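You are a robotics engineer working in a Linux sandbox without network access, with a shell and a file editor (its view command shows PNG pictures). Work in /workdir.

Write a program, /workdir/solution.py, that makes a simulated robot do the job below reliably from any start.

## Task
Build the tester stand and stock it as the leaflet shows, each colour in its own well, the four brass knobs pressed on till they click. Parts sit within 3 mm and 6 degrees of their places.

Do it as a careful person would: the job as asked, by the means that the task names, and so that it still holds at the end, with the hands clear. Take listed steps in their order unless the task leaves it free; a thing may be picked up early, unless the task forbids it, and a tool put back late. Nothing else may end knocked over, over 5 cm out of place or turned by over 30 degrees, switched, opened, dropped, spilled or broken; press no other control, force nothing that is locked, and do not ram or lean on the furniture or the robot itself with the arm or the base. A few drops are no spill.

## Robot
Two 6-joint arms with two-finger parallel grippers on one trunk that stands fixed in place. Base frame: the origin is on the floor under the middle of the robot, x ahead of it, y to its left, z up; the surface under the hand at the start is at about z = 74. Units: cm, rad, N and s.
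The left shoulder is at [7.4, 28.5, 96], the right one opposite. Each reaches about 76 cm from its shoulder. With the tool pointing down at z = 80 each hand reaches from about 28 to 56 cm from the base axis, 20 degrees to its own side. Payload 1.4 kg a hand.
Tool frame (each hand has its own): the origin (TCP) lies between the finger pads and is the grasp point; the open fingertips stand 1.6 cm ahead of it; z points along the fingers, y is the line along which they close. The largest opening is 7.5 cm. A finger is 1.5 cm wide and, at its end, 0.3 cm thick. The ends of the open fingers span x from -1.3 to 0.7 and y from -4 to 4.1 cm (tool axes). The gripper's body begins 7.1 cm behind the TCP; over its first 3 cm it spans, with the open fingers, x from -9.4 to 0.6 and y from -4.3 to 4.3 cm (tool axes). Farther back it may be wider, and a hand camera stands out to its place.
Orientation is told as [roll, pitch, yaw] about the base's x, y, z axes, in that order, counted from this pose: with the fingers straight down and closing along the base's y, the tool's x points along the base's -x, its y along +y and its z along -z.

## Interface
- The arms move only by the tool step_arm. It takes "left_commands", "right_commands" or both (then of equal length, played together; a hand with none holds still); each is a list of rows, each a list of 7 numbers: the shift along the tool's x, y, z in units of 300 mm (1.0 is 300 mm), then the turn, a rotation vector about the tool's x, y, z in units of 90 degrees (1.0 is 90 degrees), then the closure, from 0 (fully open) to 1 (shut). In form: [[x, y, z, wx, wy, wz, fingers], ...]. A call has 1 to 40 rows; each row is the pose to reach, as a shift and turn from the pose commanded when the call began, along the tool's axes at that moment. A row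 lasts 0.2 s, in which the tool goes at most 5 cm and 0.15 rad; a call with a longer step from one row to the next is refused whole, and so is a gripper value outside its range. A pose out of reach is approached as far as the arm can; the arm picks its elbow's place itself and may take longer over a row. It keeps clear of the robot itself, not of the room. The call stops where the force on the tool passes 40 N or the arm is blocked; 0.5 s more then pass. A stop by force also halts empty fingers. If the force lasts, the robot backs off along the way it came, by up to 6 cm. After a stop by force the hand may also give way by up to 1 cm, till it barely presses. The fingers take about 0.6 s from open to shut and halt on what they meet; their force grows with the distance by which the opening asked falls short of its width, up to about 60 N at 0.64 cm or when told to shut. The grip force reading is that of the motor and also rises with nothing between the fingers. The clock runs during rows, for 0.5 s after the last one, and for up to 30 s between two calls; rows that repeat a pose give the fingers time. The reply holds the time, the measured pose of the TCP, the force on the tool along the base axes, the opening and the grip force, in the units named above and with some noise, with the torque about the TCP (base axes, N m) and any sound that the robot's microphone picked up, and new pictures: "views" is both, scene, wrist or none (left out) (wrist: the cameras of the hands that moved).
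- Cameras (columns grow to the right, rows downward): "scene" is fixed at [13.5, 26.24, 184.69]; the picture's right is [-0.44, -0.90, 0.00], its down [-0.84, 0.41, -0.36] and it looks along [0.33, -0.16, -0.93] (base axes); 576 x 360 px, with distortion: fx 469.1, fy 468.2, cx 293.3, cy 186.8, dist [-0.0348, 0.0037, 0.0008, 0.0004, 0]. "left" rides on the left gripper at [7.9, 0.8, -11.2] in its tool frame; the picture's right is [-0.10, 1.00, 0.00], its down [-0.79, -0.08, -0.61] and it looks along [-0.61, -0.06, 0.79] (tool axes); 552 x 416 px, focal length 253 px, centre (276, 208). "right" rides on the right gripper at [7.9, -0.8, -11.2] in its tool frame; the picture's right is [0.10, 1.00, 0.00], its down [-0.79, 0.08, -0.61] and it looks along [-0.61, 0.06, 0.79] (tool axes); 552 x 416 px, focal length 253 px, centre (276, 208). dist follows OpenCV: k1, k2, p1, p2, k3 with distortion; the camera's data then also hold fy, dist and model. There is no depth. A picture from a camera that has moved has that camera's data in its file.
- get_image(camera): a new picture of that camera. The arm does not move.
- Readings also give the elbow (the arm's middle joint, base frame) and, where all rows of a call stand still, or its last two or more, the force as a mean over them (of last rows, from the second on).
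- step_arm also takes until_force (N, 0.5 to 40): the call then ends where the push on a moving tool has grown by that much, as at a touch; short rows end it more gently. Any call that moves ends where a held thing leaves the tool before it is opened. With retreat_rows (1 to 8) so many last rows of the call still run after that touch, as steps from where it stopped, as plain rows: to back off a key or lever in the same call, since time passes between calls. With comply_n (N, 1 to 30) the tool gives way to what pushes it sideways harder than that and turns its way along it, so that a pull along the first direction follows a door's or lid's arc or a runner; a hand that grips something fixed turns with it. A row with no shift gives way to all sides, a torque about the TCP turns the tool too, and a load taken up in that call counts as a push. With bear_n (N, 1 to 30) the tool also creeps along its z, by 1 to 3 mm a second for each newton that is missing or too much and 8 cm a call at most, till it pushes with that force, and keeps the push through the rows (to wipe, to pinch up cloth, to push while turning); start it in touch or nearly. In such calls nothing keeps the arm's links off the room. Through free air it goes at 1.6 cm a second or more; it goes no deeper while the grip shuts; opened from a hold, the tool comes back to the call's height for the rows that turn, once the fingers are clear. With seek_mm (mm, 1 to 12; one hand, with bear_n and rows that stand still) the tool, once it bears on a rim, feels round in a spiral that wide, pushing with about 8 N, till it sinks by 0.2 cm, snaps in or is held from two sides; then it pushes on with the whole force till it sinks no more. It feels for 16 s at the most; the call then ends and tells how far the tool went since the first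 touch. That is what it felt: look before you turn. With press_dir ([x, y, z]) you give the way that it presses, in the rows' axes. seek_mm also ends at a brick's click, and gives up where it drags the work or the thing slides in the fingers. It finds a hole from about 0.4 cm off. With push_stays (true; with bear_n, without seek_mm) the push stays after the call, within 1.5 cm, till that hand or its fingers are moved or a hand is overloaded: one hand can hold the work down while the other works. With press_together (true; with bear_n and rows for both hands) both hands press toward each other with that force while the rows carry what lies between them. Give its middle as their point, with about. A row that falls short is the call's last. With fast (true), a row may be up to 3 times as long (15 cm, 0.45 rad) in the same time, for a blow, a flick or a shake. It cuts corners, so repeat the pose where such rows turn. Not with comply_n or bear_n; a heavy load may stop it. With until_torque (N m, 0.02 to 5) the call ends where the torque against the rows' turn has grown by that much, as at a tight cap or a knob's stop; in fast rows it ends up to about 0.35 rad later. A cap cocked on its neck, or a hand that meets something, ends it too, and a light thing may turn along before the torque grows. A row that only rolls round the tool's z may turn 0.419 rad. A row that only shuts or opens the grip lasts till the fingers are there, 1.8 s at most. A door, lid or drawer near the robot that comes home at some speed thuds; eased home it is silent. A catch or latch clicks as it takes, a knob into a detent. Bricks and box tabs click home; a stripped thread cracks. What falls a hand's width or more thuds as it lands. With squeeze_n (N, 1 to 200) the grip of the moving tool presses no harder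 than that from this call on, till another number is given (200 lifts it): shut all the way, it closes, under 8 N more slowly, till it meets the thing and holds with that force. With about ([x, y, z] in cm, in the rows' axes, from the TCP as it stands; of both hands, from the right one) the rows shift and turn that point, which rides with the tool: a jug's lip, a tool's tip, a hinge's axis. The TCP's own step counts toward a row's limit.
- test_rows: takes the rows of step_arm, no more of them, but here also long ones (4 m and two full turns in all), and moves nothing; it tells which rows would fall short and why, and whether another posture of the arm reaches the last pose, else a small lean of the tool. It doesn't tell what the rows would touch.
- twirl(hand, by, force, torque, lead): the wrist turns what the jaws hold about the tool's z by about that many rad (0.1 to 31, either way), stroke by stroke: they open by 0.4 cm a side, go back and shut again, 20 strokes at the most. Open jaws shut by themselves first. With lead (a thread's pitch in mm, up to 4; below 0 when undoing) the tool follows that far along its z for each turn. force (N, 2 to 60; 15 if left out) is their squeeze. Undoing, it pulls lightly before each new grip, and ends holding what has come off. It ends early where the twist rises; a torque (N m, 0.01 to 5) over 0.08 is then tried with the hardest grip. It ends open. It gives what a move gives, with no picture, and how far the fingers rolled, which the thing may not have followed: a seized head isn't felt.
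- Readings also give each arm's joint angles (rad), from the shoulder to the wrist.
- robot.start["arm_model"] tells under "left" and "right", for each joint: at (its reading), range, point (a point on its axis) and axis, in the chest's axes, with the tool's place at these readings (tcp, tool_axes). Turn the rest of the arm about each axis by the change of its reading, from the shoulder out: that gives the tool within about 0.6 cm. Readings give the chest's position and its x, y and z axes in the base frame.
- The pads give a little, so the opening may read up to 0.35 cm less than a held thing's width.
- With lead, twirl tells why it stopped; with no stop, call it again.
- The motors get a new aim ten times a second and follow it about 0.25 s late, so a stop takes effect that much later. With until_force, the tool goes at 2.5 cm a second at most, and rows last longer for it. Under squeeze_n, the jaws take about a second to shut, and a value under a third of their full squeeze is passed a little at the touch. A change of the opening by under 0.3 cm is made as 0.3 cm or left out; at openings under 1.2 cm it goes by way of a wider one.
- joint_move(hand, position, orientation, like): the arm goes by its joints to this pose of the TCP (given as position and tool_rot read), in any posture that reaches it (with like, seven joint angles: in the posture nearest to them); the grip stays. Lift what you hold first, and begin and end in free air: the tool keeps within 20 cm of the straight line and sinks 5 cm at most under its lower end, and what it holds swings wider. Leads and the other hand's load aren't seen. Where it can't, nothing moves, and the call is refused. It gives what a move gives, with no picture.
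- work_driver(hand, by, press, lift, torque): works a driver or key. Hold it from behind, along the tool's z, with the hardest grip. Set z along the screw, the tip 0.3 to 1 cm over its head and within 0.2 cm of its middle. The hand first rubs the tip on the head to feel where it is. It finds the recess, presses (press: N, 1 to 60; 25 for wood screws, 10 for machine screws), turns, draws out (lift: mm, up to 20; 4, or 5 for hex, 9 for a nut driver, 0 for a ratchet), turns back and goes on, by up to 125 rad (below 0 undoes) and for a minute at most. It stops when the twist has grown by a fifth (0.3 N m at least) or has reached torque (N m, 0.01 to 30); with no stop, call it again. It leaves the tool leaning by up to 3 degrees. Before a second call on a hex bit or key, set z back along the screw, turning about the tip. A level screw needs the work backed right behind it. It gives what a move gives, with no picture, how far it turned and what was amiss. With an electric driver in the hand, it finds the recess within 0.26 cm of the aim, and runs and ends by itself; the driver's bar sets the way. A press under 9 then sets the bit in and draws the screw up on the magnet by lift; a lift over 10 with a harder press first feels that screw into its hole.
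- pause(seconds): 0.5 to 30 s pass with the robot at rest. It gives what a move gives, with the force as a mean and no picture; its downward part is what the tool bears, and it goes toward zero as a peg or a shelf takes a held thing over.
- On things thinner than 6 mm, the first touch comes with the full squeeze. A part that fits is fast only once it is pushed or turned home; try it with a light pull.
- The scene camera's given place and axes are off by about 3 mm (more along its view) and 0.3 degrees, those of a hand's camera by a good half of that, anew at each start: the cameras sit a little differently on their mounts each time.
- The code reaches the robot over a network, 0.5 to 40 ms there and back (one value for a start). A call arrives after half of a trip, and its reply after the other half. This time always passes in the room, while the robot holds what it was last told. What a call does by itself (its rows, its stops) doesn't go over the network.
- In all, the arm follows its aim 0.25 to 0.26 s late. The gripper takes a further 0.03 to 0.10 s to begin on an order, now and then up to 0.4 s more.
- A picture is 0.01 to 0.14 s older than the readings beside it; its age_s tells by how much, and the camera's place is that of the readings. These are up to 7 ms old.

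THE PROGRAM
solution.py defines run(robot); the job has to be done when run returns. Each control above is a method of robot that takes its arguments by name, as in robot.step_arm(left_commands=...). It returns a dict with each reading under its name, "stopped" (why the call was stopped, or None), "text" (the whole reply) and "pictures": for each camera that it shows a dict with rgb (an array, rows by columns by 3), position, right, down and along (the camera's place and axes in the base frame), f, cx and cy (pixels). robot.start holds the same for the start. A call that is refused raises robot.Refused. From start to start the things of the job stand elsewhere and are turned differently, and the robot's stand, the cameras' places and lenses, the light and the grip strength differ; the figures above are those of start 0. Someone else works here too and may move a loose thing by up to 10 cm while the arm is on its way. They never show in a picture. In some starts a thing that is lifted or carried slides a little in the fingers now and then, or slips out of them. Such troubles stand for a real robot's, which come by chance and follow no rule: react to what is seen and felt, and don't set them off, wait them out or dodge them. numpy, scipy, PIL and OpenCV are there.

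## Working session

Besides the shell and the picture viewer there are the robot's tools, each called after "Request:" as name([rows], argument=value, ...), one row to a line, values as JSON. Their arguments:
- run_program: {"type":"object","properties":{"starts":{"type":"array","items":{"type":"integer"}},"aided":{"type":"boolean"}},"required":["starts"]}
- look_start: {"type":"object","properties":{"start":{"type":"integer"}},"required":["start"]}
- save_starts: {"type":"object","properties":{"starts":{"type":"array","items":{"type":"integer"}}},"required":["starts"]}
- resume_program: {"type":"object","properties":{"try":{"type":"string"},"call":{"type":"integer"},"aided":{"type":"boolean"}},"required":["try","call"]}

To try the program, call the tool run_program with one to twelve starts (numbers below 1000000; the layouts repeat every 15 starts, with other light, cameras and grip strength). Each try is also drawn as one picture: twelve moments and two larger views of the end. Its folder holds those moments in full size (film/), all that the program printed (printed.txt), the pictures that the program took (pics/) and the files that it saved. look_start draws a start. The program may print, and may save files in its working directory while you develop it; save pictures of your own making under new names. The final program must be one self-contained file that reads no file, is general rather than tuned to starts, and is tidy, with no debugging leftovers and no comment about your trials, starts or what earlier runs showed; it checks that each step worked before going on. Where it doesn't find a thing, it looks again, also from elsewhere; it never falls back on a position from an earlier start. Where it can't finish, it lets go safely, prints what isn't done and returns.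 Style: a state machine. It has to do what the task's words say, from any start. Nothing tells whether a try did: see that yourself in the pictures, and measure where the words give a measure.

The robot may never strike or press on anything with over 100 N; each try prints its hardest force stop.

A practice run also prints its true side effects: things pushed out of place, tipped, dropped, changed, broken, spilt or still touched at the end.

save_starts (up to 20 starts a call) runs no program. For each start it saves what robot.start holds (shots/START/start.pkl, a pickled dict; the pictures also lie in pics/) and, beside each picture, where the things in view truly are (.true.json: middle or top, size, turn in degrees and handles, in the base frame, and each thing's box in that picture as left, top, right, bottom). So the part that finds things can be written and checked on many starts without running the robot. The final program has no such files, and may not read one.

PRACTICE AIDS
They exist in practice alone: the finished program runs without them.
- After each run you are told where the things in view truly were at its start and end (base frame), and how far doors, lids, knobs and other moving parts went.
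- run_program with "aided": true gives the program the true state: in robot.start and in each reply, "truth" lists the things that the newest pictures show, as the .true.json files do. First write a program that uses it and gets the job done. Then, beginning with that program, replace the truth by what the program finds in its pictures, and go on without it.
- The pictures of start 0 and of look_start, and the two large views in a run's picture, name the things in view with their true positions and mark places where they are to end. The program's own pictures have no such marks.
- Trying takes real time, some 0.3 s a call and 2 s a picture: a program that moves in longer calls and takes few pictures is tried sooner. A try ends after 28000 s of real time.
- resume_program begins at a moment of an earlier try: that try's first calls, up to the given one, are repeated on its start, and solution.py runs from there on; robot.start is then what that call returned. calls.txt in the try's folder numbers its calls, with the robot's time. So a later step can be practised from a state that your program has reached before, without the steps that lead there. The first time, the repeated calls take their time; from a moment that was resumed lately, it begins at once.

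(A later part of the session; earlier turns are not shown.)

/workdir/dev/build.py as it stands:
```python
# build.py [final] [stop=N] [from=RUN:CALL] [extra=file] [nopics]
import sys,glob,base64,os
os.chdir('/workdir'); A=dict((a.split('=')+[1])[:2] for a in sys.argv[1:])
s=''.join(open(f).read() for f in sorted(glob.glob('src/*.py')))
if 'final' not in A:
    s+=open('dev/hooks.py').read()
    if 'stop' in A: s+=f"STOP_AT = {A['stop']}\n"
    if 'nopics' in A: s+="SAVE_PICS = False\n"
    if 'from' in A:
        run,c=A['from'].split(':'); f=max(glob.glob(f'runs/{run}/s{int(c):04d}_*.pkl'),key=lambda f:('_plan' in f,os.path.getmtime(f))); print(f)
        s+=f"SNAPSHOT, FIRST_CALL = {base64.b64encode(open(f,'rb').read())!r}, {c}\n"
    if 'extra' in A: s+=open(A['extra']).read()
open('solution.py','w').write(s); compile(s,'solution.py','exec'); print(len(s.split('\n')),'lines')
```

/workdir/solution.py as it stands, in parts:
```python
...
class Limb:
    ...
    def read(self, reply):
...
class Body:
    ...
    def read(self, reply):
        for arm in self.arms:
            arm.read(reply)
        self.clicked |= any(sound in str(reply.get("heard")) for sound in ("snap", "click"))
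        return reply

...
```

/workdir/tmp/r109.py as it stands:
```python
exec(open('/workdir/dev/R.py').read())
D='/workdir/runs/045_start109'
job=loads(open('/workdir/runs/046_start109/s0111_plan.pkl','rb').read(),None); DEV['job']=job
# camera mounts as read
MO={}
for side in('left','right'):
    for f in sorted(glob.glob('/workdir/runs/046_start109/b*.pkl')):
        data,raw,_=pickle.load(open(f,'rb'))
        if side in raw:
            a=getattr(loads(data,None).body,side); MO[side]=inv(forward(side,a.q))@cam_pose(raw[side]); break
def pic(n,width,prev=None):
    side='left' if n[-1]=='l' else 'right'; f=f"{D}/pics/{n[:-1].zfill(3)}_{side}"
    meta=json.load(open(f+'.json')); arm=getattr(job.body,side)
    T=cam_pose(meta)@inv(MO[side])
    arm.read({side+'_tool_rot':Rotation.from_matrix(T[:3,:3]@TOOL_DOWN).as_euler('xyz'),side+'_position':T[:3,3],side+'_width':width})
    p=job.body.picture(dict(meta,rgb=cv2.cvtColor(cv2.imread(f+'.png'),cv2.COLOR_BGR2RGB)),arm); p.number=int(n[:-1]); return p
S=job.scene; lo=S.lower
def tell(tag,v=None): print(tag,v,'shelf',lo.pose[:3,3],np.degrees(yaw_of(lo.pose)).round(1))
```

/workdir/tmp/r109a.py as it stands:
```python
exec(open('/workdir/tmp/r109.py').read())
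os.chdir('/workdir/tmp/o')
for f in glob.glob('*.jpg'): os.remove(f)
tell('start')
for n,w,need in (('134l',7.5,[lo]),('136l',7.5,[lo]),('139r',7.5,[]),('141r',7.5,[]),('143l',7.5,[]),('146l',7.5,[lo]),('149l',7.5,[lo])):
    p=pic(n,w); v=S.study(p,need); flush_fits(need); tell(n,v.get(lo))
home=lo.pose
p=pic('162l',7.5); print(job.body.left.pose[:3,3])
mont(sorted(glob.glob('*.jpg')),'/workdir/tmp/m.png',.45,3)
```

```bash
cd /workdir; grep -v "^      true\|miss" runs/050_start118/log.txt | cut -c1-170 | head -120
```

```text
== c436 t887 PLAN blue tester (9)
     error blue tester [-101.5 -127.   -87.5 -110.3   29.8  110.2] [18.46 90.02]
== c436 t887 PLAN_RIGHTING blue tester (9)
     right cost 6.3 pinch [0.  0.  2.9] pitch 68 cpu 0.5 
== c436 t887 PICK blue tester (9)
  c437 892.0 r travel.follow n18 dq[-427 -194 1014 -918   57   92] p[ 40.42 -29.1   80.66] w4.62 F[0.3, 1.3, 3.2] 
   pic c438 r: blue te 0.75/125/0.2 [ 0.1  0.1 -0.1  0.   0.  -0. ]
  c439 895.0 r straight.follow n7 dq[  -4  136   15 -152    3   -8] p[ 41.11 -29.31  76.53] w4.62 F[1.1, 1.4, 2.0] 
  c440 app 012345 left[-5  3 -1  4  2 -1] [-1.1 -2.1 -0.9] drift[ 0 -3 -2  1  4 -1]
   pic c441 r: blue te 0.87/122/0.5 [ 0.3 -0.1 -0.5  0.1  0.1 -0.1]
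  c442 899.6 r shut.rest n6 dq[-1  0  0  1 -1 -3] p[ 41.27 -29.39  76.28] w2.98 F[0.1, -0.5, 0.6] 
  c443 901.1 r straight.follow n5 dq[  0 -38 -16  63  -1  -1] p[ 41.13 -29.4   77.54] w2.98 F[-0.4, -0.9, -4.5] 
   pic c444 r: blue te 0.81/69/0.7 [ 0.1  0.  -0.4 -0.1 -0.3  0. ]; !blue te 0.75/69/0.3 [ 0.2  0.1 -0.9  0.   0.  -0. ]; !blue te 0.82/68/0.5 [ 0.2 -0.  -0.2 -0.2 -1.   
== c444 t902 PUT_BACK blue tester (9)
     seat [ 44.05 -31.45  75.57] lying True cost 0.2 cpu 0.7
== c444 t902 CARRY blue tester (10)
  c445 907.6 r travel.follow n21 dq[ -202   -49   -59   206  -443 -1530] p[ 41.74 -34.53  80.05] w2.98 F[0.2, 1.0, -4.7] 
  c446 913.7 l travel.follow n27 dq[-1168   946  -444  -968  -245  -314] p[ 32.19 -19.29  86.05] w7.5 F[-3.2, 7.6, -0.2] 
   pic c447 l: blue te 0.87/31/1.4 [ 1.4 -0.4 -0.4  0.1  0.5 -0. ]
   pic c447 r: blue te 0.84/69/0.6 [ 0.2 -0.1 -0.4  0.   0.  -0. ]; !blue te 0.86/69/0.7 [ 0.3 -0.2 -1.   0.   0.6 -0. ]; !blue te 0.80/69/0.8 [ 0.1  0.  -1.1  0.2  0.9 -
  c448 917.0 r straight.follow n5 dq[  18   95   10 -104   11   20] p[ 42.22 -34.28  77.08] w2.98 F[-0.4, -1.4, 1.8] 
  c449 918.1 r set_down.bear n3 dq[ -1  17   6 -12   2   2] p[ 41.92 -34.29  76.42] w2.98 F[0.9, -0.8, 2.3] 
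  c450 919.2 r set_down.bear n3 dq[-1  6  0 -6  0  1] p[ 41.95 -34.29  76.24] w2.98 F[-3.0, 0.3, 5.6] 
  c451 920.4 r set_down.bear n3 dq[-1  1 -1  0  0 -1] p[ 41.93 -34.32  76.22] w2.98 F[-3.7, 0.6, 7.7] 
== c451 t920 RELEASE blue tester (10)
  c452 921.1 r let_go.rest n1 dq[ 1 -2  0 -1  1  2] p[ 41.94 -34.33  76.22] w2.98 F[-2.6, 0.7, 1.8] 
  c453 922.2 r let_go.rest n3 dq[-1 -1  1  0  0 -1] p[ 41.93 -34.35  76.22] w4.58 F[0.7, -0.3, 0.1] 
  c454 924.2 r straight.follow n7 dq[ -26 -135  -22  165   -2  -25] p[ 41.27 -35.02  80.64] w4.58 F[0.1, 1.1, -2.9] 
   pic c455 l: blue te 0.78/131/0.7 [ 0.2 -2.4  2.6 -0.1  0.1  0. ]
   pic c455 r: blue te 0.78/125/2.7 [ 0.4  1.5  1.4 -0.8  0.2 -0. ]
== c455 t925 PLAN blue tester (9)
     error blue tester [-108.1 -138.5  -87.5   98.3   44.6  -98.3] [19.63 89.99]
== c455 t925 PLAN_RIGHTING blue tester (9)
     right cost 3.6 pinch [0.  0.  7.5] pitch 50 cpu 0.2 
== c455 t925 PICK blue tester (9)
  c456 935.3 r travel.follow n40 dq[-522  291 -120  204 -363 2477] p[ 38.93 -39.68  80.39] w3.78 F[-0.5, 2.0, 1.6] 
  c457 936.6 r travel.follow n4 dq[-9  5  2 -3 -7 55] p[ 39.03 -40.    80.29] w3.78 F[-0.2, 0.7, 2.7] 
   pic c458 r: blue te 0.86/127/0.9 [-0.4 -0.2 -0.5  0.4  0.1 -0.1]
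  c459 939.6 r straight.follow n7 dq[  46  100   23 -153   -7   58] p[ 39.81 -38.85  76.57] w3.78 F[-0.8, -1.2, 2.2] 
  c460 app 012345 left[3 4 2 4 3 3] [-1.7  2.3 -1.7] drift[ 1 -2 -2  2  5  0]
  c461 app 0345 left[ 2  0  2  5 -2  1] [-1.   2.   0.1] drift[ 2 -2 -2  3  4  0]
  c462 app 3 left[ 0  1 -2 -2  1 -1] [ 0.6 -0.4 -0.1] drift[ 2 -2 -2  3  4  0]
   pic c463 r: blue te 0.94/127/0.6 [ 0.1 -0.3 -0.3  0.1  0.1  0.1]
  c464 948.2 r shut.rest n6 dq[-1 -1  2 -3  0  1] p[ 39.75 -38.69  76.09] w1.65 F[-0.6, 0.2, -1.0] 
  c465 949.8 r straight.follow n5 dq[  2 -43   7  44  -1  -1] p[ 39.61 -38.5   77.38] w1.65 F[2.1, -3.0, -4.1] 
   pic c466 r: blue te 0.84/95/0.5 [ 0.4  0.2 -0.   0.1  0.3 -0.1]; !blue te 0.85/95/0.6 [ 0.3  0.2 -0.2  0.2  0.7 -0. ]; !blue te 0.85/95/0.7 [ 0.2  0.2 -0.2  0.2  0.9 -
== c466 t950 PUT_BACK blue tester (9)
     seat [ 42. -32.  74.] lying False cost 0.5 cpu 0.8
== c466 t950 CARRY blue tester (10)
  c467 960.8 r travel.follow n40 dq[  280  -574   301  -302   -82 -2292] p[ 40.12 -33.87  85.44] w1.65 F[3.9, -3.5, -2.5] 
  c468 962.2 r travel.follow n4 dq[  8 -10  13 -21  -2 -51] p[ 40.36 -33.8   85.54] w1.65 F[3.1, -1.2, -1.7] 
  c469 964.5 l travel.follow n9 dq[  19  199 -505  486   97   32] p[ 32.16 -20.94  87.9 ] w7.5 F[-5.5, 9.3, -2.5] 
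   pic c470 l: blue te 0.93/80/0.4 [ 0.1  0.  -0.4  0.   0.2 -0. ]
   pic c470 r: blue te 0.82/95/0.7 [-0.4  0.2  0.2  0.   0.3 -0. ]; !blue te 0.88/93/0.8 [-0.6 -0.1  0.4 -0.6  0.2 -0. ]; !blue te 0.81/95/0.4 [-0.8  0.2  0.2  0.1  0.7  
  c471 968.3 r straight.follow n6 dq[  46  113   29 -177    1   58] p[ 41.4  -32.38  82.6 ] w1.65 F[-1.3, -1.0, 2.8] 
== c471 t968 ALIGN blue tester (10)
  c472 app 045 left[ 0  0 -1  3 -8 -6] [-0.1  1.1  0.6] drift[ 2 -2 -2  3  3 -1]
   pic c473 l: blue te 0.89/80/0.5 [ 0.4  0.4 -0.2 -0.   0.1 -0. ]
   pic c473 r: blue te 0.85/95/0.5 [-0.3  0.1  0.1 -0.   0.3 -0. ]
== c473 t971 INSERT blue tester (10)
  c474 972.6 r sink.follow n2 dq[ 2 21 -2  3 -1 -2] p[ 41.45 -32.3   82.11] w1.65 F[-3.1, 0.3, 3.9] 
  c475 973.5 r sink.bear n2 dq[-2  0  1  0  0  0] p[ 41.44 -32.3   82.11] w1.65 F[-3.7, 1.3, 6.2] 
  c476 978.0 r wiggle n20 dq[ -1   4   0 -18   1   1] p[ 41.71 -32.39  82.11] w1.65 F[-2.0, 2.5, 2.8] 
  c477 979.2 r drag n3 dq[-1 -5  2  7  1  2] p[ 41.56 -32.38  82.1 ] w1.65 F[3.0, -0.3, -3.4] 
  c478 980.3 r drag n3 dq[ 0  2 -4  9  0 -4] p[ 41.54 -32.36  82.13] w1.65 F[-3.3, 2.6, -0.4] 
  c479 981.4 r drag n3 dq[-1 -2  3  0  0  3] p[ 41.48 -32.33  82.1 ] w1.65 F[4.0, -0.7, -2.8] 
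  c480 982.6 r drag n3 dq[ 2  0  1  2  0 -3] p[ 41.41 -32.31  82.06] w1.65 F[-0.7, 0.4, 2.4] 
  c481 983.7 r drag n3 dq[-1  2 -4  3  1  1] p[ 41.48 -32.35  82.11] w1.65 F[-2.1, 2.1, 0.6] 
  c482 988.2 r wiggle n20 dq[  0   5   2 -14  -7  -2] p[ 41.64 -32.35  82.08] w1.65 F[-1.2, 1.4, 3.6] 
  c483 993.0 r wiggle n21 dq[  1   4   0  -4 -12  -1] p[ 41.67 -32.15  82.09] w1.65 F[-0.4, 1.6, 1.1] 
  c484 994.1 r drag n3 dq[ -1 -11  -1  25  15  -1] p[ 41.35 -32.22  82.1 ] w1.65 F[4.8, -1.2, -2.2] 
  c485 995.2 r drag n3 dq[ 0  0  2 -5  1  6] p[ 41.36 -32.25  82.08] w1.65 F[1.0, 0.1, 3.1] 
  c486 996.4 r drag n3 dq[ 6  0  2 -4 -1  1] p[ 41.37 -32.22  82.06] w1.65 F[0.1, -0.5, 3.5] 
  c487 997.5 r drag n3 dq[-5  2 -1 -7  1 -3] p[ 41.51 -32.27  82.12] w1.65 F[-4.9, 4.5, 3.1] 
  c488 998.6 r drag n3 dq[ 0 -2  2 -1 -2 -1] p[ 41.49 -32.27  82.1 ] w1.65 F[3.5, 0.5, -2.2] 
     sunk -0.04 of 0.0
  c489 999.3 r insert.rest n1 dq[ 1  1 -1  2 -1 -1] p[ 41.51 -32.25  82.11] w1.65 F[-1.4, 1.1, 0.0] 
   pic c490 l: blue te 0.89/80/0.4 [-0.4 -0.   0.5 -0.   0.5 -0. ]
   pic c490 r: blue te 0.86/95/0.5 [-0.4  0.1 -0.  -0.1  0.5 -0. ]
== c490 t1000 RELEASE blue tester (10)
  c491 1001.4 r let_go.rest n1 dq[ 1  0  1 -2  1  2] p[ 41.5  -32.32  82.14] w1.65 F[-1.1, 0.5, 0.5] 
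  c492 1002.7 r let_go.rest n3 dq[ 0  1  0  1 -1 -2] p[ 41.5  -32.31  82.14] w3.86 F[-1.4, 0.7, 1.0] 
  c493 1004.7 r straight.follow n7 dq[ -57 -140  -45  242  -19  -78] p[ 40.12 -33.63  86.06] w3.86 F[0.7, 1.3, -1.9] 
   pic c494 l: blue te 0.84/129/0.4 [ 1.8  0.8 -0.1  0.   0.   0. ]
   pic c494 r: blue te 0.88/126/0.5 [-0.3 -0.1 -0.1  0.  -0.1 -0. ]
== c494 t1005 PLAN blue tester (9)
     error blue tester [-124.7 -138.7 -103.2   -0.    -0.   -71.7] [21.31  0.03]
     right cost 0.1 pinch [0.  0.  7.3] pitch 30 cpu 0.2 
== c494 t1005 PICK blue tester (9)
  c495 1012.0 l travel.follow n26 dq[ 1143 -1149   974   487   148   280] p[ 29.02  29.89 101.06] w7.5 F[3.6, -1.0, 2.8] 
  c496 1016.8 r travel.follow n20 dq[ 334  -42  -67   31  845 1128] p[ 40.41 -32.1   86.18] w3.86 F[-5.7, -2.2, 0.5] 
   pic c497 r: blue te 0.75/125/0.5 [ 0.4  0.3 -0.2  0.   0.   0. ]
  c498 1019.8 r straight.follow n7 dq[   2  141   15 -155    7   -3] p[ 41.68 -32.1   82.3 ] w3.86 F[0.8, -0.7, 3.4] 
  c499 app 123 left[ 0 -3  2 -7  0 -1] [0.9 0.1 0.8] drift[ 2 -3 -1  1  3 -1]
  c500 app 0345 left[-2  1  0  2 -2 -2] [-0.7 -0.4 -0.7] drift[ 2 -3 -1  1  2 -2]
   pic c501 r: blue te 0.67/126/0.2 [ 0.1  0.  -0.1  0.   0.   0. ]
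  c502 1026.5 r shut.rest n6 dq[-2  0  0  0 -1 -1] p[ 41.91 -32.07  81.9 ] w1.66 F[-0.9, 0.6, -0.8] 
  c503 1028.0 r straight.follow n5 dq[ -2 -37 -19  69   1   1] p[ 41.56 -32.06  83.1 ] w1.66 F[-0.1, -0.2, -4.8] 
   pic c504 r: blue te 0.79/90/0.3 [-0.3  0.  -0.   0.   0.2  0. ]; !blue te 0.81/90/0.3 [-0.3  0.1 -0.1 -0.   0.3  0. ]; !blue te 0.78/90/0.2 [-0.3  0.  -0.1 -0.   0.3 -
== c504 t1029 CARRY blue tester (9)
  c505 1033.7 r travel.follow n19 dq[ 339  206 -860  649  -60 -110] p[ 50.07 -16.62  96.73] w1.66 F[-8.2, -2.5, -3.2] 
  c506 1038.1 l travel.follow n19 dq[-894  524 -229 -787 -149 -200] p[38.35 -5.32 96.22] w7.5 F[-3.7, 4.2, -1.0] 
   pic c507 l: blue te 0.94/80/0.6 [ 0.  -0.8  0.4 -0.3  0.   0. ]; slotted 0.81/596/0.2 [ 0.1 -0.  -0.1  0.1  0.   0.1]
   pic c507 r: blue te 0.83/90/0.7 [-0.3  0.1  0.1  0.   0.1  0. ]; !blue te 0.88/90/0.6 [-0.2  0.   0.  -0.2 -0.3  0. ]; !blue te 0.82/90/0.4 [-0.4  0.   0.1  0.   0.1 -
  c508 1041.3 r straight.follow n6 dq[   4   55   46 -105   -1    2] p[ 51.23 -16.01  93.69] w1.66 F[0.2, -0.2, 2.0] 
== c508 t1041 ALIGN blue tester (9)
  c509 app 3 left[ 1  1  0 -1  0  1] [ 0.   0.5 -0.3] drift[ 2 -3 -1  1  2 -2]
   pic c510 l: blue te 0.89/80/0.6 [ 0.   0.  -0.5  0.1 -0.1  0. ]; slotted 0.79/556/0.2 [ 0.1  0.  -0.1  0.   0.   0. ]
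   pic c510 r: blue te 0.86/90/0.4 [-0.3 -0.2  0.1 -0.2  0.2 -0. ]; slotted 0.75/509/0.3 [-0.1 -0.   0.1 -0.  -0.   0. ]
== c510 t1044 INSERT blue tester (9)
  c511 1045.5 r sink.follow n2 dq[-1 19 -4  2  2  1] p[ 51.46 -16.02  92.98] w1.66 F[-3.3, -2.2, -0.1] 
  c512 1046.4 r sink.bear n2 dq[  1  -1  21 -20   0   1] p[ 51.35 -16.02  92.46] w1.66 F[1.5, 0.6, 1.6] 
  c513 1047.3 r sink.bear n2 dq[  0  -1  13 -14  -1  -2] p[ 51.33 -16.03  92.15] w1.66 F[2.1, 1.0, 4.2] 
  c514 1048.3 r sink.bear n2 dq[ 1 -1  3 -4  0  1] p[ 51.34 -16.01  92.12] w1.66 F[4.8, 1.4, 7.3] 
     sunk 1.00 of 0.9
  c515 1049.0 r insert.rest n1 dq[-2  0 -2  1 -2  0] p[ 51.37 -16.    92.16] w1.66 F[-1.4, 0.1, 0.7] 
   pic c516 l: blue te 0.91/80/0.7 [-0.1  0.3  0.6 -0.3  0.3  0. ]; slotted 0.78/546/0.1 [ 0.1 -0.1 -0.1  0.  -0.   0. ]
   pic c516 r: blue te 0.83/90/0.2 [-0.  -0.2 -0.1 -0.2  0.1 -0. ]; !blue te 0.83/90/0.2 [-0.  -0.2 -0.1 -0.2  0.1 -0. ]; !blue te 0.82/90/0.1 [-0.  -0.2 -0.  -0.2  0.  -
     error blue tester [ -0.6  -0.3   0.1  -0.7   0.8 -45.1] [0.07 1.03]
== c516 t1050 RELEASE blue tester (9)
```

```bash
cd /workdir; grep -H "TROUBLE.*\(left the tool\|slipped out\)" runs/0{2,3,4}*/log.txt | cut -c1-150; echo; for r in 029 030 031 032 033 034 035 036 037 038 039 040 041 042 043 044 045 046 047; do echo -n "$r:$(ls -d runs/${r}_* 2>/dev/null | wc -l) "; done; echo; grep -l "left the tool" runs/04[05]_*/* 2>/dev/null | head; head -5 runs/045_start99/calls.txt; ls runs/045_start99 | head
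```

```text
runs/028_start8/log.txt:== c173 t357 RECOVER slotted shelf (17) TROUBLE the right arm stopped in row 3 (right hand): the held thing left the tool; the
runs/030_start17/log.txt:== c417 t798 RECOVER blue tester (9) TROUBLE the right arm stopped in row 8 (right hand): the held thing left the tool; the c
runs/030_start18/log.txt:== c499 t1000 RECOVER pink tester (8) TROUBLE the right arm stopped in row 6 (right hand): the held thing left the tool; the 
runs/030_start20/log.txt:== c722 t1375 RECOVER jar (1) TROUBLE the right arm stopped in row 10 (right hand): the held thing left the tool; the command
runs/030_start26/log.txt:== c363 t690 RECOVER name board (12) TROUBLE the right arm stopped in row 3 (right hand): the held thing left the tool; the c
runs/030_start27/log.txt:== c100 t215 RECOVER plain shelf (18) TROUBLE the right arm stopped in row 6 (right hand): the held thing left the tool; the 
runs/031_start16/log.txt:== c483 t937 RECOVER pink tester (8) TROUBLE the right arm stopped in row 6 (right hand): the held thing left the tool; the c
runs/031_start16/log.txt:== c540 t1044 RECOVER purple tester (7) TROUBLE the right arm stopped in row 9 (right hand): the held thing left the tool; th
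runs/034_start60/log.txt:== c501 t1048 RECOVER pink tester (8) TROUBLE the right arm stopped in row 5 (right hand): the held thing left the tool; the 
runs/035_start74/log.txt:== c440 t887 RECOVER name board (12) TROUBLE the left arm stopped in row 1 (left hand): the held thing left the tool; the com
runs/047_start117/log.txt:== c422 t862 RECOVER orange tester (10) TROUBLE the right arm stopped in row 5 (right hand): the held thing left the tool; t
runs/047_start118/log.txt:== c424 t864 RECOVER blue tester (9) TROUBLE the right arm stopped in row 8 (right hand): the held thing left the tool; the 

029:6 030:12 031:12 032:3 033:5 034:12 035:12 036:1 037:1 038:1 039:1 040:12 041:12 042:1 043:1 044:1 045:12 046:1 047:12 
1 0.8 s joint_move
2 4.5 s step_arm
3 5.2 s joint_move
4 8.8 s step_arm
5 9.5 s step_arm
calls.txt
film
film.png
pics
printed.txt
solution.py
```

```bash
cd /workdir && cat src/10_geom.py src/20_kin.py src/30_shapes.py src/40_vision.py
```

```text
"""Builds the tester stand and stocks it as the leaflet shows.

The hand cameras match edge models of the parts to their pictures, and one Kalman filter keeps the poses of parts, cameras and arms.
A state machine (Job, at the end) picks each part, lines it up with its seat by sight, eases it in and checks that it sits.
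"""

from contextlib import suppress
from enum import Enum, auto
from functools import cached_property
from itertools import product

import cv2
import numpy as np
from scipy.linalg import block_diag
from scipy.optimize import linear_sum_assignment
from scipy.spatial.transform import Rotation

TABLE = 74.0
UP = np.array([0.0, 0.0, 1.0])
rad = np.radians
norm = np.linalg.norm


# ---------------------------------------------------------------- rigid motions
# Poses are 4 x 4 matrices in cm; most of these functions also take stacks of them.

def rot_about(axis, angle):
    i, j = (axis + 1) % 3, (axis + 2) % 3
    R = np.zeros(np.shape(angle) + (3, 3))
    R[..., axis, axis] = 1
    R[..., i, i] = R[..., j, j] = np.cos(angle)
    R[..., j, i] = np.sin(angle)
    R[..., i, j] = -R[..., j, i]
    return R


def rot_x(angle):
    return rot_about(0, angle)


def rot_y(angle):
    return rot_about(1, angle)


def rot_z(angle):
    return rot_about(2, angle)


def rot(vector):
    return cv2.Rodrigues(np.asarray(vector, float))[0]


def rotvec(R):
    return Rotation.from_matrix(R).as_rotvec()


def frame(R=np.eye(3), p=(0, 0, 0)):
    T = np.zeros(np.broadcast_shapes(R.shape[:-2], np.shape(p)[:-1]) + (4, 4))
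    T[..., :3, :3], T[..., :3, 3], T[..., 3, 3] = R, p, 1
    return T


def shift(x=0.0, y=0.0, z=0.0):
    return frame(p=np.stack(np.broadcast_arrays(x, y, z), -1))


def flat(x, y, yaw=0.0, z=TABLE):
    return shift(x, y, z) @ frame(rot_z(yaw))


def inv(T):
    back = np.swapaxes(T[..., :3, :3], -1, -2)
    return frame(back, -(back @ T[..., :3, 3:])[..., 0])


def apply(T, points):
    points = np.asarray(points, float)
    moved = points @ np.swapaxes(T[..., :3, :3], -1, -2)
    return moved + (T[..., :3, 3] if points.ndim == 1 else T[..., None, :3, 3])


def twist(x):
    """The motion made of a shift x[:3] and a rotation vector x[3:]."""
    return frame(rot(x[3:]), x[:3])


def untwist(T):
    return np.r_[T[:3, 3], rotvec(T[:3, :3])]


def adjoint(T):
    """Carries a small twist from T's own axes into its parent's."""
    A = np.zeros((6, 6))
    A[:3, :3] = A[3:, 3:] = T[:3, :3]
    A[:3, 3:] = np.cross(T[:3, 3], T[:3, :3].T).T
    return A


def spreads(shifts, turns):
    """A twist's covariance from standard deviations in cm and degrees."""
    return np.diag(np.r_[np.broadcast_to(shifts, 3), rad(np.broadcast_to(turns, 3))] ** 2 + 1e-10)


def yaw_of(T):
    return np.arctan2(T[..., 1, 0], T[..., 0, 0])


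def tilt_of(T):
    return np.arccos(np.clip(T[..., 2, 2], -1, 1))


def on_its_side(T):
    return tilt_of(T) > rad(60)


def wrap(angle):
    return (angle + np.pi) % (2 * np.pi) - np.pi


def grid(*axes):
    """Every combination of the given values, as one flat array for each axis."""
    return [a.ravel() for a in np.meshgrid(*[np.atleast_1d(a).astype(float) for a in axes], indexing="ij")]


# ---------------------------------------------------------------- arm kinematics
# Joints: swing, shoulder, elbow, wrist pitch, wrist bend, roll; the same signs on both arms.

TOOL_DOWN = np.diag([-1.0, 1.0, -1.0])
SHOULDER = {"left": np.array([6.0, 30.0, 96.0]), "right": np.array([6.0, -30.0, 96.0])}
MIRROR = {"left": 1.0, "right": -1.0}
UPPER_ARM, FOREARM, WRIST_LINK = 26.4, np.array([24.5, 0.0, 6.0]), 7.4
WRIST_IN_TOOL = np.array([-4.4, 0.0, -16.63])
JOINT_LOW = np.array([-2.5, -1.535, 0.245, -1.535, -1.535, -2.059])
JOINT_HIGH = np.array([2.5, 2.059, 3.054, 1.535, 1.535, 2.059])


def linkage(side, q):
    """The tool's pose, and each joint's point and axis."""
    R1 = rot_z(q[..., 0])
    R2 = R1 @ rot_y(q[..., 1])
    R3 = R2 @ rot_y(q[..., 2] - np.pi / 2)
    R4 = R3 @ rot_y(q[..., 3] - np.pi / 2)
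    R5 = R4 @ rot_x(-q[..., 4])
    R6 = R5 @ rot_z(-q[..., 5]) @ TOOL_DOWN
    shoulder = SHOULDER[side] + 2.0 * R1[..., 0]
    elbow = shoulder + UPPER_ARM * R2[..., 2]
    pitch = elbow + R3 @ FOREARM
    wrist = pitch - WRIST_LINK * R4[..., 2]
    points = np.stack([SHOULDER[side] + 0 * shoulder, shoulder, elbow, pitch, wrist, wrist], -2)
    axes = np.stack([R1[..., 2], R1[..., 1], R1[..., 1], R1[..., 1], -R4[..., 0], -R5[..., 2]], -2)
    return frame(R6, wrist - R6 @ WRIST_IN_TOOL), points, axes


def forward(side, q):
    return linkage(side, q)[0]


def jacobian(side, q, point):
    """How a point that rides on the tool shifts (rows 0 to 2) and turns (3 to 5) with each joint."""
    _, points, axes = linkage(side, q)
    return np.vstack([np.cross(axes, point - points).T, axes.T])


def inverse(side, T):
    """The joints for a tool pose; beyond the arm's reach, the elbow comes out under its limit."""
    x, y, z = np.moveaxis(apply(T, WRIST_IN_TOOL) - SHOULDER[side], -1, 0)
    swing = np.arctan2(y, x)
    along = (rot_z(-swing) @ T[..., :3, :3])[..., 2]
    bend = -np.arcsin(np.clip(along[..., 1], -1, 1))
    lean = np.arctan2(-along[..., 0], -along[..., 2])
    out, up = np.hypot(x, y) - 2.0 + WRIST_LINK * np.sin(lean), z + WRIST_LINK * np.cos(lean)
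    forearm = norm(FOREARM)
    cosine = (out ** 2 + up ** 2 - UPPER_ARM ** 2 - forearm ** 2) / (2 * UPPER_ARM * forearm)
    fold = np.arccos(np.clip(cosine, -1, 1))
    elbow = fold + np.arctan2(FOREARM[2], FOREARM[0])
    shoulder = np.arctan2(out, up) - np.arctan2(forearm * np.sin(fold), UPPER_ARM + forearm * np.cos(fold))
    rest = np.swapaxes(rot_z(swing) @ rot_y(lean) @ rot_x(-bend), -1, -2) @ T[..., :3, :3] @ TOOL_DOWN
    pitch = lean - shoulder - elbow + np.pi
    return np.stack([swing, shoulder, elbow - 2 * np.maximum(cosine - 1, 0), pitch, bend, -yaw_of(rest)], -1)


def joint_room(q):
    """How far the tightest joint is from where it stops being of use, in rad."""
    return np.minimum(q - JOINT_LOW - [0, 0.7, 0.17, 0, 0.15, 0], JOINT_HIGH - q - [0, 0, 0.4, 0, 0.15, 0]).min(-1)


def within_reach(q, margin=0.0):
    return np.clip(q, JOINT_LOW + 0.02 + margin, JOINT_HIGH - 0.02 - margin)


def tool_pose(position, yaw=0.0, pitch=0.0):
    """Fingers down, then leant forward by pitch and turned to face yaw."""
    return frame(rot_z(yaw) @ rot_y(-np.asarray(pitch)) @ TOOL_DOWN, position)


# ---------------------------------------------------------------- shapes of the things

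def line(a, b, step=0.5):
    """Samples along a straight edge: rows of point and direction."""
    a, b = np.array(a, float), np.array(b, float)
    length = norm(b - a)
    trim = min(0.2, length / 3)
    at = np.linspace(trim, length - trim, max(2, int(length / step)))
    along = (b - a) / length
    return np.hstack([a + at[:, None] * along, np.tile(along, (len(at), 1))])


def outline(corners, step=0.5):
    return np.vstack([line(a, b, step) for a, b in zip(corners, corners[1:] + corners[:1])])


def oblong(x, y, z, half_x, half_y, step=0.5):
    return outline([(x + i * half_x, y + j * half_y, z) for i, j in ((-1, -1), (1, -1), (1, 1), (-1, 1))], step)


def ring(x, y, z, radius, count=20):
    a = np.arange(count) * 2 * np.pi / count
    return np.c_[x + radius * np.cos(a), y + radius * np.sin(a), z + 0 * a, -np.sin(a), np.cos(a), 0 * a]


def block(half_x, half_y, top, bottom=0.0, step=0.5):
    uprights = [line((x, y, bottom), (x, y, top), step) for x in (-half_x, half_x) for y in (-half_y, half_y)]
    return np.vstack([oblong(0, 0, z, half_x, half_y, step) for z in (bottom, top)] + uprights)


class Shape:
    """Edges to look for, and solids that hide and obstruct, about the middle of a thing's underside.

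    boxes: (x0, y0, z0, x1, y1, z1). rods: upright cylinders (x, y, radius, z0, z1).
    flanks: stretches of rod (the same five numbers) whose two sides show as edges. glass: rods that hide nothing.
    spots: for each colour, points that show it. crisp: the least share of its edges that a picture of it shows.
    lying: a round thing's pose on its side, with its top toward x.
    """

    def __init__(self, edges=(), boxes=(), rods=(), flanks=(), glass=(), spots=None, crisp=0.75):
        self.edges = np.vstack(edges) if len(edges) else np.zeros((0, 6))
        self.boxes = np.array(boxes, float).reshape(-1, 6)
        self.rods = np.array(rods, float).reshape(-1, 5)
        self.flanks = np.array(flanks, float).reshape(-1, 5)
        self.all_rods = np.vstack([self.rods, np.reshape(glass, (-1, 5))])
        self.spots, self.crisp = spots or {}, crisp
        around = [(x - r, y - r, z0, x + r, y + r, z1) for x, y, r, z0, z1 in self.all_rods]
        corners = np.vstack([self.boxes, np.reshape(around, (-1, 6))]).reshape(-1, 3)
        self.low, self.high = corners.min(0), corners.max(0)
        self.middle = (self.low + self.high) / 2
        self.lying = shift(-self.middle[2], 0, self.high[0]) @ frame(rot_y(np.pi / 2))

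    def edges_from(self, eye):
        found = [self.edges]
        for x, y, radius, z0, z1 in self.flanks:
            to_eye = eye[:2] - (x, y)
            turn = np.arccos(min(1.0, radius / norm(to_eye)))
            for a in np.arctan2(to_eye[1], to_eye[0]) + np.array([turn, -turn]):
                px, py = x + radius * np.cos(a), y + radius * np.sin(a)
                found.append(line((px, py, z0 - 0.1), (px, py, z1 + 0.1), 0.15))
        return np.vstack(found)

    def hides(self, points, eye, inset=0.06):
        ray = points - eye
        ray[np.abs(ray) < 1e-9] = 1e-9
        hidden = np.zeros(len(points), bool)
        for box in self.boxes:
            a, b = (box[:3] + inset - eye) / ray, (box[3:] - inset - eye) / ray
            enter, leave = np.minimum(a, b).max(1), np.maximum(a, b).min(1)
            hidden |= (enter < leave) & (enter < 1) & (leave > 0)
        for x, y, radius, z0, z1 in self.rods:
            start = eye[:2] - (x, y)
            a, b = (ray[:, :2] ** 2).sum(1), ray[:, :2] @ start
            root = np.sqrt(np.maximum(b * b - a * (start @ start - (radius - inset) ** 2), 0))
            low, high = (z0 + inset - eye[2]) / ray[:, 2], (z1 - inset - eye[2]) / ray[:, 2]
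            enter = np.maximum((-b - root) / a, np.minimum(low, high))
            leave = np.minimum((-b + root) / a, np.maximum(low, high))
            hidden |= (enter < leave) & (enter < 1) & (leave > 0)
        return hidden

    def distance(self, points):
        """How far each point is from the solids; below zero inside."""
        least = np.full(len(points), np.inf)
        for box in self.boxes:
            gap = np.maximum(box[:3] - points, points - box[3:])
            least = np.minimum(least, norm(np.maximum(gap, 0), axis=1) + np.minimum(gap.max(1), 0))
        for x, y, radius, z0, z1 in self.all_rods:
            gap = np.c_[norm(points[:, :2] - (x, y), axis=1) - radius, np.maximum(z0 - points[:, 2], points[:, 2] - z1)]
            least = np.minimum(least, norm(np.maximum(gap, 0), axis=1) + np.minimum(gap.max(1), 0))
        return least


def slab(half_x, half_y, height):
    return -half_x, -half_y, 0, half_x, half_y, height


# ---------------------------------------------------------------- pictures

CAMERA_PLACE = np.array([7.9, 0.8, -11.2])
CAMERA_AXES = np.array([[-0.096, 0.9954, 0.001], [-0.786, -0.076, -0.6135], [-0.6107, -0.059, 0.7897]])
FINGER = np.array([(0.65, 0.0, 1.3), (0.65, 0.3, 1.3), (-0.7, 0.0, 1.5), (-0.7, 0.3, 1.5), (0.65, 0.7, -1.6), (-3.1, 0.0, -1.6),
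                   (0.65, 2.4, -5.2), (-5.2, 0.0, -3.9), (0.65, 2.4, -7.1), (0.65, 0.0, -7.1), (-5.2, 0.0, -7.1)])
COLOURS = {"walnut": (0.62, 0.44, 0.33), "shaded walnut": (0.4, 0.28, 0.2), "maple": (1.1, 0.93, 0.7), "maroon": (0.34, 0.15, 0.15),
           "grey": (0.56, 0.58, 0.6), "brass": (0.6, 0.46, 0.17), "coffee": (0.25, 0.19, 0.16), "print": (0.45, 0.35, 0.31),
           "lid": (0.65, 0.6, 0.59), "label": (0.6, 0.53, 0.38),
           "green": (0.33, 0.68, 0.32), "orange": (1.1, 0.66, 0.37), "blue": (0.26, 0.41, 0.85),
           "pink": (1.02, 0.63, 0.78), "purple": (0.6, 0.38, 0.85), "red": (0.78, 0.26, 0.24)}


def nominal_mount(side):
    m = MIRROR[side]
    axes = CAMERA_AXES * [1, m, 1] * np.array([m, 1, 1])[:, None]
    return frame(Rotation.from_matrix(axes.T).as_matrix(), CAMERA_PLACE * [1, m, 1])


def chroma(rgb):
    return rgb / (np.sum(rgb, -1, keepdims=True) + 1e-6)


def likeness(rgb, name):
    """How much white-balanced colours look like the named one, from 0 to 1."""
    wanted = np.array(COLOURS[name])
    leeway = 0.02 + 0.25 * norm(chroma(wanted) - 1 / 3)
    lightness = np.log((rgb.sum(-1) + 0.03) / wanted.sum()) / (0.15 + 4 * leeway)
    return np.exp(-0.5 * ((chroma(rgb) - chroma(wanted)) ** 2).sum(-1) / leeway ** 2 - 0.5 * lightness ** 2)


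class Picture:
    """A hand camera's picture. It is of use until that arm moves."""

    def __init__(self, data, limb, white=None):
        rgb = np.asarray(data["rgb"], np.float32)
        self.camera, self.focal = limb.camera, data["f"]
        self.centre = np.array([data["cx"] - 0.5, data["cy"] - 0.5])
        self.size = np.array(rgb.shape[1::-1])
        self.white = np.percentile(rgb[:self.size[1] // 2:4, ::4], 90, axis=(0, 1)).astype(np.float32) if white is None else white
        self.colour, self.colour_maps = rgb / self.white, {}
        self.smooth = cv2.GaussianBlur(self.colour ** 0.8, (0, 0), 0.6)
        self.blocked = np.zeros(rgb.shape[:2], np.uint8)
        self.block_fingers(limb, 4)
        self.block_out(limb, [(0.7, y, z) for y in (-6.5, 6.5) for z in (-6.7, -11.0)], 4)

    def pixels(self, in_camera):
        return in_camera[..., :2] / np.maximum(in_camera[..., 2:], 0.5) * self.focal + self.centre

    def index(self, pixels):
        whole = np.clip(pixels.round().astype(int), 0, self.size - 1)
        return whole[..., 1], whole[..., 0]

    def block_out(self, limb, in_tool, margin):
        points = apply(inv(self.camera.pose) @ limb.pose, in_tool)
        if points[:, 2].min() > 0.5:
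            hull = cv2.convexHull(np.clip(self.pixels(points), -5000, 5000).round().astype(np.int32))
            cv2.fillConvexPoly(self.blocked, hull, 1)
            cv2.polylines(self.blocked, [hull], True, 1, 2 * margin + 1)

    def block_spheres(self, centres, radii):
        for point, radius in zip(apply(inv(self.camera.pose), centres), radii):
            if point[2] > radius + 1:
                cv2.circle(self.blocked, self.pixels(point).round().astype(int).tolist(), int(self.focal * radius / point[2]), 1, -1)

    def block_fingers(self, limb, margin):
        for sign in (1, -1):
            finger = (FINGER + [0, limb.width / 2, 0]) * [1, sign, 1]
            for part in (finger[:6], finger[4:]):
                self.block_out(limb, part, margin)

    def shows(self, pixels):
        return ((pixels > 3) & (pixels < self.size - 4)).all(-1) & (self.blocked[self.index(pixels)] == 0)

    @cached_property
    def response(self):
        """For eight directions, the strength of the best edge across it within three pixels."""
        gx, gy = (cv2.Sobel(self.smooth, cv2.CV_32F, *order) / 8 for order in ((1, 0), (0, 1)))
        xx, xy, yy = (gx * gx).sum(2), (gx * gy).sum(2), (gy * gy).sum(2)
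        strength = np.minimum(np.sqrt(xx + yy) / 0.08, 1) * (self.blocked == 0)
        direction = np.arctan2(2 * xy, xx - yy)
        disc = cv2.getStructuringElement(cv2.MORPH_ELLIPSE, (7, 7))
        maps = [strength * np.maximum(np.cos(direction - k * np.pi / 4), 0) ** 2 for k in range(8)]
        return np.array([cv2.GaussianBlur(cv2.dilate(m, disc), (0, 0), 1.5) for m in maps])

    def colour_scores(self, colour, in_camera):
        if colour not in self.colour_maps:
            scores = np.where(self.blocked, 0, cv2.blur(likeness(self.colour, colour), (3, 3)) - 0.2)
            scores[[0, -1]] = scores[:, [0, -1]] = 0
            self.colour_maps[colour] = scores
        return self.colour_maps[colour][self.index(self.pixels(in_camera))]

    def project(self, T, edges):
        """Edge samples under one pose in the camera's axes, or a stack of poses: points, pixels and normals."""
        points = apply(T, edges[:, :3])
        pixels = self.pixels(points)
        along = self.pixels(apply(T, edges[:, :3] + 0.01 * edges[:, 3:])) - pixels
        along /= norm(along, axis=-1, keepdims=True) + 1e-12
        return points, pixels, along[..., ::-1] * (-1, 1)

    def edge_scores(self, poses, edges):
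        _, pixels, normals = self.project(poses, edges)
        bins = np.round(np.arctan2(normals[..., 1], normals[..., 0]) * 8 / np.pi).astype(int) % 8
        return np.where(self.shows(pixels), self.response[(bins, *self.index(pixels))] - 0.3, 0).mean(-1), pixels

    def nearest_edges(self, pixels, normals, reach):
        """Along each normal, the offset of the likeliest edge within reach pixels, and how clear it is (0 to 1)."""
        offsets = np.arange(-reach - 1.5, reach + 1.6, 0.5)
        tangents = normals[:, ::-1] * (1, -1)
        profile = 0
        for aside in (-1, 0, 1):
            at = (pixels[:, None] + offsets[:, None] * normals[:, None] + aside * tangents[:, None]).astype(np.float32)
            profile = profile + cv2.remap(self.smooth, at[..., 0], at[..., 1], cv2.INTER_LINEAR, borderMode=cv2.BORDER_REPLICATE) / 3
        slope = norm(profile[:, 2:] - profile[:, :-2], axis=2)
        before, here, after, offsets = slope[:, :-2], slope[:, 1:-1], slope[:, 2:], offsets[2:-2]
        merit = np.sqrt(here) * ((here >= before) & (here >= after)) * np.exp(-0.5 * (offsets / reach) ** 2)
        best = np.arange(len(pixels)), merit.argmax(1)
        fine = 0.25 * (before[best] - after[best]) / np.minimum(before[best] - 2 * here[best] + after[best], -1e-9)
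        clarity = np.clip((here[best] - 0.015) / 0.06, 0, 1) * (merit[best] > 0)
        return offsets[best[1]] + np.clip(fine, -0.5, 0.5), clarity


def distinct_best(scores, pixels, apart, keep):
    chosen = []
    for i in np.argsort(-scores)[:300]:
        if all(np.abs(pixels[i] - pixels[k]).mean() > apart for k in chosen):
            chosen.append(i)
        if len(chosen) == keep:
            break
    return chosen


class Fit:
    """Matches the edges of things that move as one to a picture.

    The unknown is a twist of the first thing as the camera sees it; the belief, and any slack, hold it to zero.
    Misses count in pixels or, close up, in units of FINEST cm.
    """

    INDEPENDENT, FINEST = 20, 0.07

    def __init__(self, picture, group, others=(), slack=0):
        self.picture, self.thing, self.slack = picture, group[0], slack
        back = inv(self.thing.pose)
        self.group = [(t, back @ t.pose) for t in group]
        self.solids = self.group + [(t, back @ t.pose) for t in others if t not in group]
        self.guess = inv(back @ picture.camera.pose)
        self.H = self.thing.sensitivity_from(picture.camera)
        self.prior = self.thing.belief.spread(self.H) + spreads(0.015, 0.05) + slack
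        self.x = np.zeros(6)
        self.edges = self.visible_edges()
        points, pixels, _ = picture.project(self.guess, self.edges)
        self.count = int((picture.shows(pixels) & (points[:, 2] > 1)).sum())
        self.share = self.surprise = 0

    @property
    def relative(self):
        return self.guess @ twist(self.x)

    def unhidden(self, points, solids):
        eye, clear = inv(self.relative)[:3, 3], np.ones(len(points), bool)
        for thing, T in solids:
            back = inv(T)
            clear &= ~thing.shape.hides(apply(back, points), apply(back, eye))
        return clear

    def visible_edges(self):
        eye, edges = inv(self.relative)[:3, 3], []
        for thing, T in self.group:
            own = thing.shape.edges_from(apply(inv(T), eye))
            edges.append(np.hstack([apply(T, own[:, :3]), own[:, 3:] @ T[:3, :3].T]))
        edges = np.vstack(edges)
        return edges[self.unhidden(edges[:, :3], self.solids)]

    def refine(self, x, reaches):
        """The twist that puts the edges on those nearby, with the rows, misses and weights of that match."""
        picture, information = self.picture, np.linalg.inv(self.prior)
        for reach in reaches:
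            points, pixels, normals = picture.project(self.guess @ twist(x), self.edges)
            seen = picture.shows(pixels) & (points[:, 2] > 1)
            if seen.sum() < 6:
                return x, np.zeros((0, 6)), np.zeros(0), np.zeros(0), np.zeros(0)
            own, normals = self.edges[seen, :3], normals[seen]
            grain = np.maximum(self.FINEST * picture.focal / points[seen, 2:], 1)
            offsets, clarity = picture.nearest_edges(pixels[seen], normals * grain, reach)
            targets, normals = pixels[seen] + offsets[:, None] * normals * grain, normals / grain
            for _ in range(4):
                T = self.guess @ twist(x)
                points = apply(T, own)
                misses = ((targets - picture.pixels(points)) * normals).sum(1)
                pull = np.c_[normals, -(normals * points[:, :2]).sum(1) / points[:, 2]] * picture.focal / points[:, 2:]
                J = np.c_[pull @ self.guess[:3, :3], np.cross(own, pull @ T[:3, :3])]
                weights = clarity / (1 + (misses / (0.25 * reach)) ** 2) / (0.4 * reach) ** 2
                step = np.linalg.solve(J.T @ (J * weights[:, None]) + information, J.T @ (weights * misses) - information @ x)
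                x, misses = x + step, misses - J @ step
        return x, J, misses, weights, clarity

    def starts(self):
        """The guess and, if the edges may be far from it, the best of many random twists."""
        def poses_at(xs):
            return self.guess @ frame(Rotation.from_rotvec(xs[:, 3:]).as_matrix(), xs[:, :3])

        edges = self.edges[self.picture.shows(self.picture.project(self.guess, self.edges)[1])]
        edges = edges[::max(1, len(edges) // 70)]
        draws = np.random.default_rng(0).multivariate_normal(np.zeros(6), self.prior, 2400, method="eigh")
        scatter = np.median(norm(self.picture.pixels(apply(poses_at(draws[:30]), edges[:, :3])).std(0), axis=1))
        if scatter < 1.5:
            return [np.zeros(6)], (4, 2.5)
        xs = 1.3 * draws[:int(25 * scatter ** 2)]
        if scatter > 6:
            best = xs[distinct_best(*self.picture.edge_scores(poses_at(xs), edges), 4, 8)]
            xs = (best[:, None] + 0.3 * draws[:200]).reshape(-1, 6)
        return [np.zeros(6)] + list(xs[distinct_best(*self.picture.edge_scores(poses_at(xs), edges), 2.5, 5)]), (6, 4, 2.5)

    def run(self):
        if self.count < 8:
            return self
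        information, best = np.linalg.inv(self.prior), -np.inf
        starts, reaches = self.starts()
        for x in starts:
            x, _, misses, _, clarity = self.refine(x, reaches)
            merit = (clarity * np.exp(-0.5 * (misses / 0.6) ** 2) - 0.25).sum() - 0.5 * x @ information @ x
            if merit > best:
                best, self.x = merit, x
        self.edges = self.visible_edges()
        self.x, J, misses, weights, clarity = self.refine(self.x, (2.5, 1.5, 1.5))
        self.count = len(misses)
        self.share = ((np.abs(misses) < 0.8) & (clarity > 0.1)).sum() / max(self.count, 1)
        weights = weights * min(1, self.INDEPENDENT / max(self.count, 1))
        self.weight, self.pull = J.T @ (J * weights[:, None]), J.T @ (weights * (misses + J @ self.x))
        estimate = np.linalg.solve(self.weight + information, self.pull)
        self.surprise = np.sqrt(estimate @ information @ estimate)
        return self

    def tint(self):
        """How well the colours agree where the things should show them; None if none is in sight."""
        agreement = []
        for thing, T in self.group:
            for colour, points in thing.shape.spots.items():
                points = apply(T, points)
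                pixels = self.picture.pixels(apply(self.relative, points))
                seen = self.picture.shows(pixels) & self.unhidden(points, [s for s in self.solids if s[0] is not thing])
                agreement += list(likeness(self.picture.colour[self.picture.index(pixels[seen])], colour))
        return np.mean(agreement) if agreement else None

    def accept(self, slack=0):
        self.thing.loosen(self.slack + slack)
        posterior = np.linalg.inv(self.weight + np.linalg.inv(self.prior + slack))
        self.thing.belief.learn(self.H, self.prior + slack, posterior @ self.pull, posterior)


def likely_places(picture, group, places, keep=4):
    """Of many places for the group's first thing, those where colours and edges agree best with the picture."""
    back, to_camera = inv(group[0].pose), inv(picture.camera.pose)
    middles = apply(to_camera, places[:, :3, 3] + 2 * UP)
    pixels = picture.pixels(middles)
    places = places[(middles[:, 2] > 3) & ((pixels > -60) & (pixels < picture.size + 60)).all(1)]
    if len(places) == 0:
        return []
    tints = np.hstack([picture.colour_scores(colour, apply(to_camera @ places, apply(back @ thing.pose, points)))
                       for thing in group for colour, points in thing.shape.spots.items()]).mean(1)
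    order = np.argsort(-tints)[:2500]
    places, tints = places[order], tints[order]
    group[0].place = places[0]
    edges = Fit(picture, group).edges
    scores, pixels = picture.edge_scores(to_camera @ places, edges[::max(1, len(edges) // 80)])
    return places[distinct_best(scores + tints, pixels, 6, keep)]
```

```bash
cd /workdir && python3 dev/build.py final && python3 - <<'EOF'
import ast,collections,re
s=open('solution.py').read(); t=ast.parse(s)
defs=collections.Counter(); uses=collections.Counter()
for n in ast.walk(t):
    if isinstance(n,(ast.FunctionDef,ast.ClassDef)): defs[n.name]+=1
    elif isinstance(n,ast.Name): (defs if isinstance(n.ctx,ast.Store) else uses)[n.id]+=1
    elif isinstance(n,ast.Attribute): (defs if isinstance(n.ctx,ast.Store) else uses)[n.attr]+=1
    elif isinstance(n,ast.alias): defs[(n.asname or n.name).split('.')[0]]+=1
print('unused:',[d for d in defs if not uses[d] and not d.startswith('__')])
print('longest line',max(len(l) for l in s.split('\n')), 'prints',re.findall(r'print\(.*',s))
print(re.findall(r'#.*',s))
EOF
python3 tmp/r109a.py 2>&1 | tail -5; python3 dev/build.py final
```

```text
2305 lines
unused: ['survey', 'calibrate', 'read_leaflet', 'plan_righting', 'carry', 'align', 'press', 'release', 'put_back', 'recover', 'search', 'give_up', 'inspect', 'straighten', 'finish', '_']
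longest line 139 prints ['print(f"Giving up: {self.trouble}.")', 'print("Not done: " + ", ".join(undone) + "." if undone else "The stand is built and stocked.")']
['# ---------------------------------------------------------------- rigid motions', '# Poses are 4 x 4 matrices in cm; most of these functions also take stacks of them.', '# ---------------------------------------------------------------- arm kinematics', '# Joints: swing, shoulder, elbow, wrist pitch, wrist bend, roll; the same signs on both arms.', '# ---------------------------------------------------------------- shapes of the things', '# ---------------------------------------------------------------- what is known, and how well', '# ---------------------------------------------------------------- pictures', '# ---------------------------------------------------------------- room for the hand', '# ---------------------------------------------------------------- the things on the table', '# Its colours show less truly, so its edges have to be the plainer.', '# ---------------------------------------------------------------- the steps, and making them possible', '# ---------------------------------------------------------------- moving the arms', '# ---------------------------------------------------------------- the job', '# ---- helpers', '# ---- states']
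   pic c146 l: plain s 0.96/232/1.9 [-0.8 -0.9  1.5  0.3  0.3  0.1]
146l True shelf [42.09 40.64 74.  ] -8.7
   pic c149 l: plain s 0.94/163/1.0 [-0.4 -0.4  0.6  0.1  0.1 -0. ]
149l True shelf [42.09 40.63 74.  ] -8.7
[40.96 33.03 80.12]
2305 lines
```

```bash
cd /workdir && cp -r src src_051 && python3 dev/build.py final && md5sum solution.py
```

```text
2305 lines
3ae53c69d3d0e4bd8fac722f43e1eb84  solution.py
```

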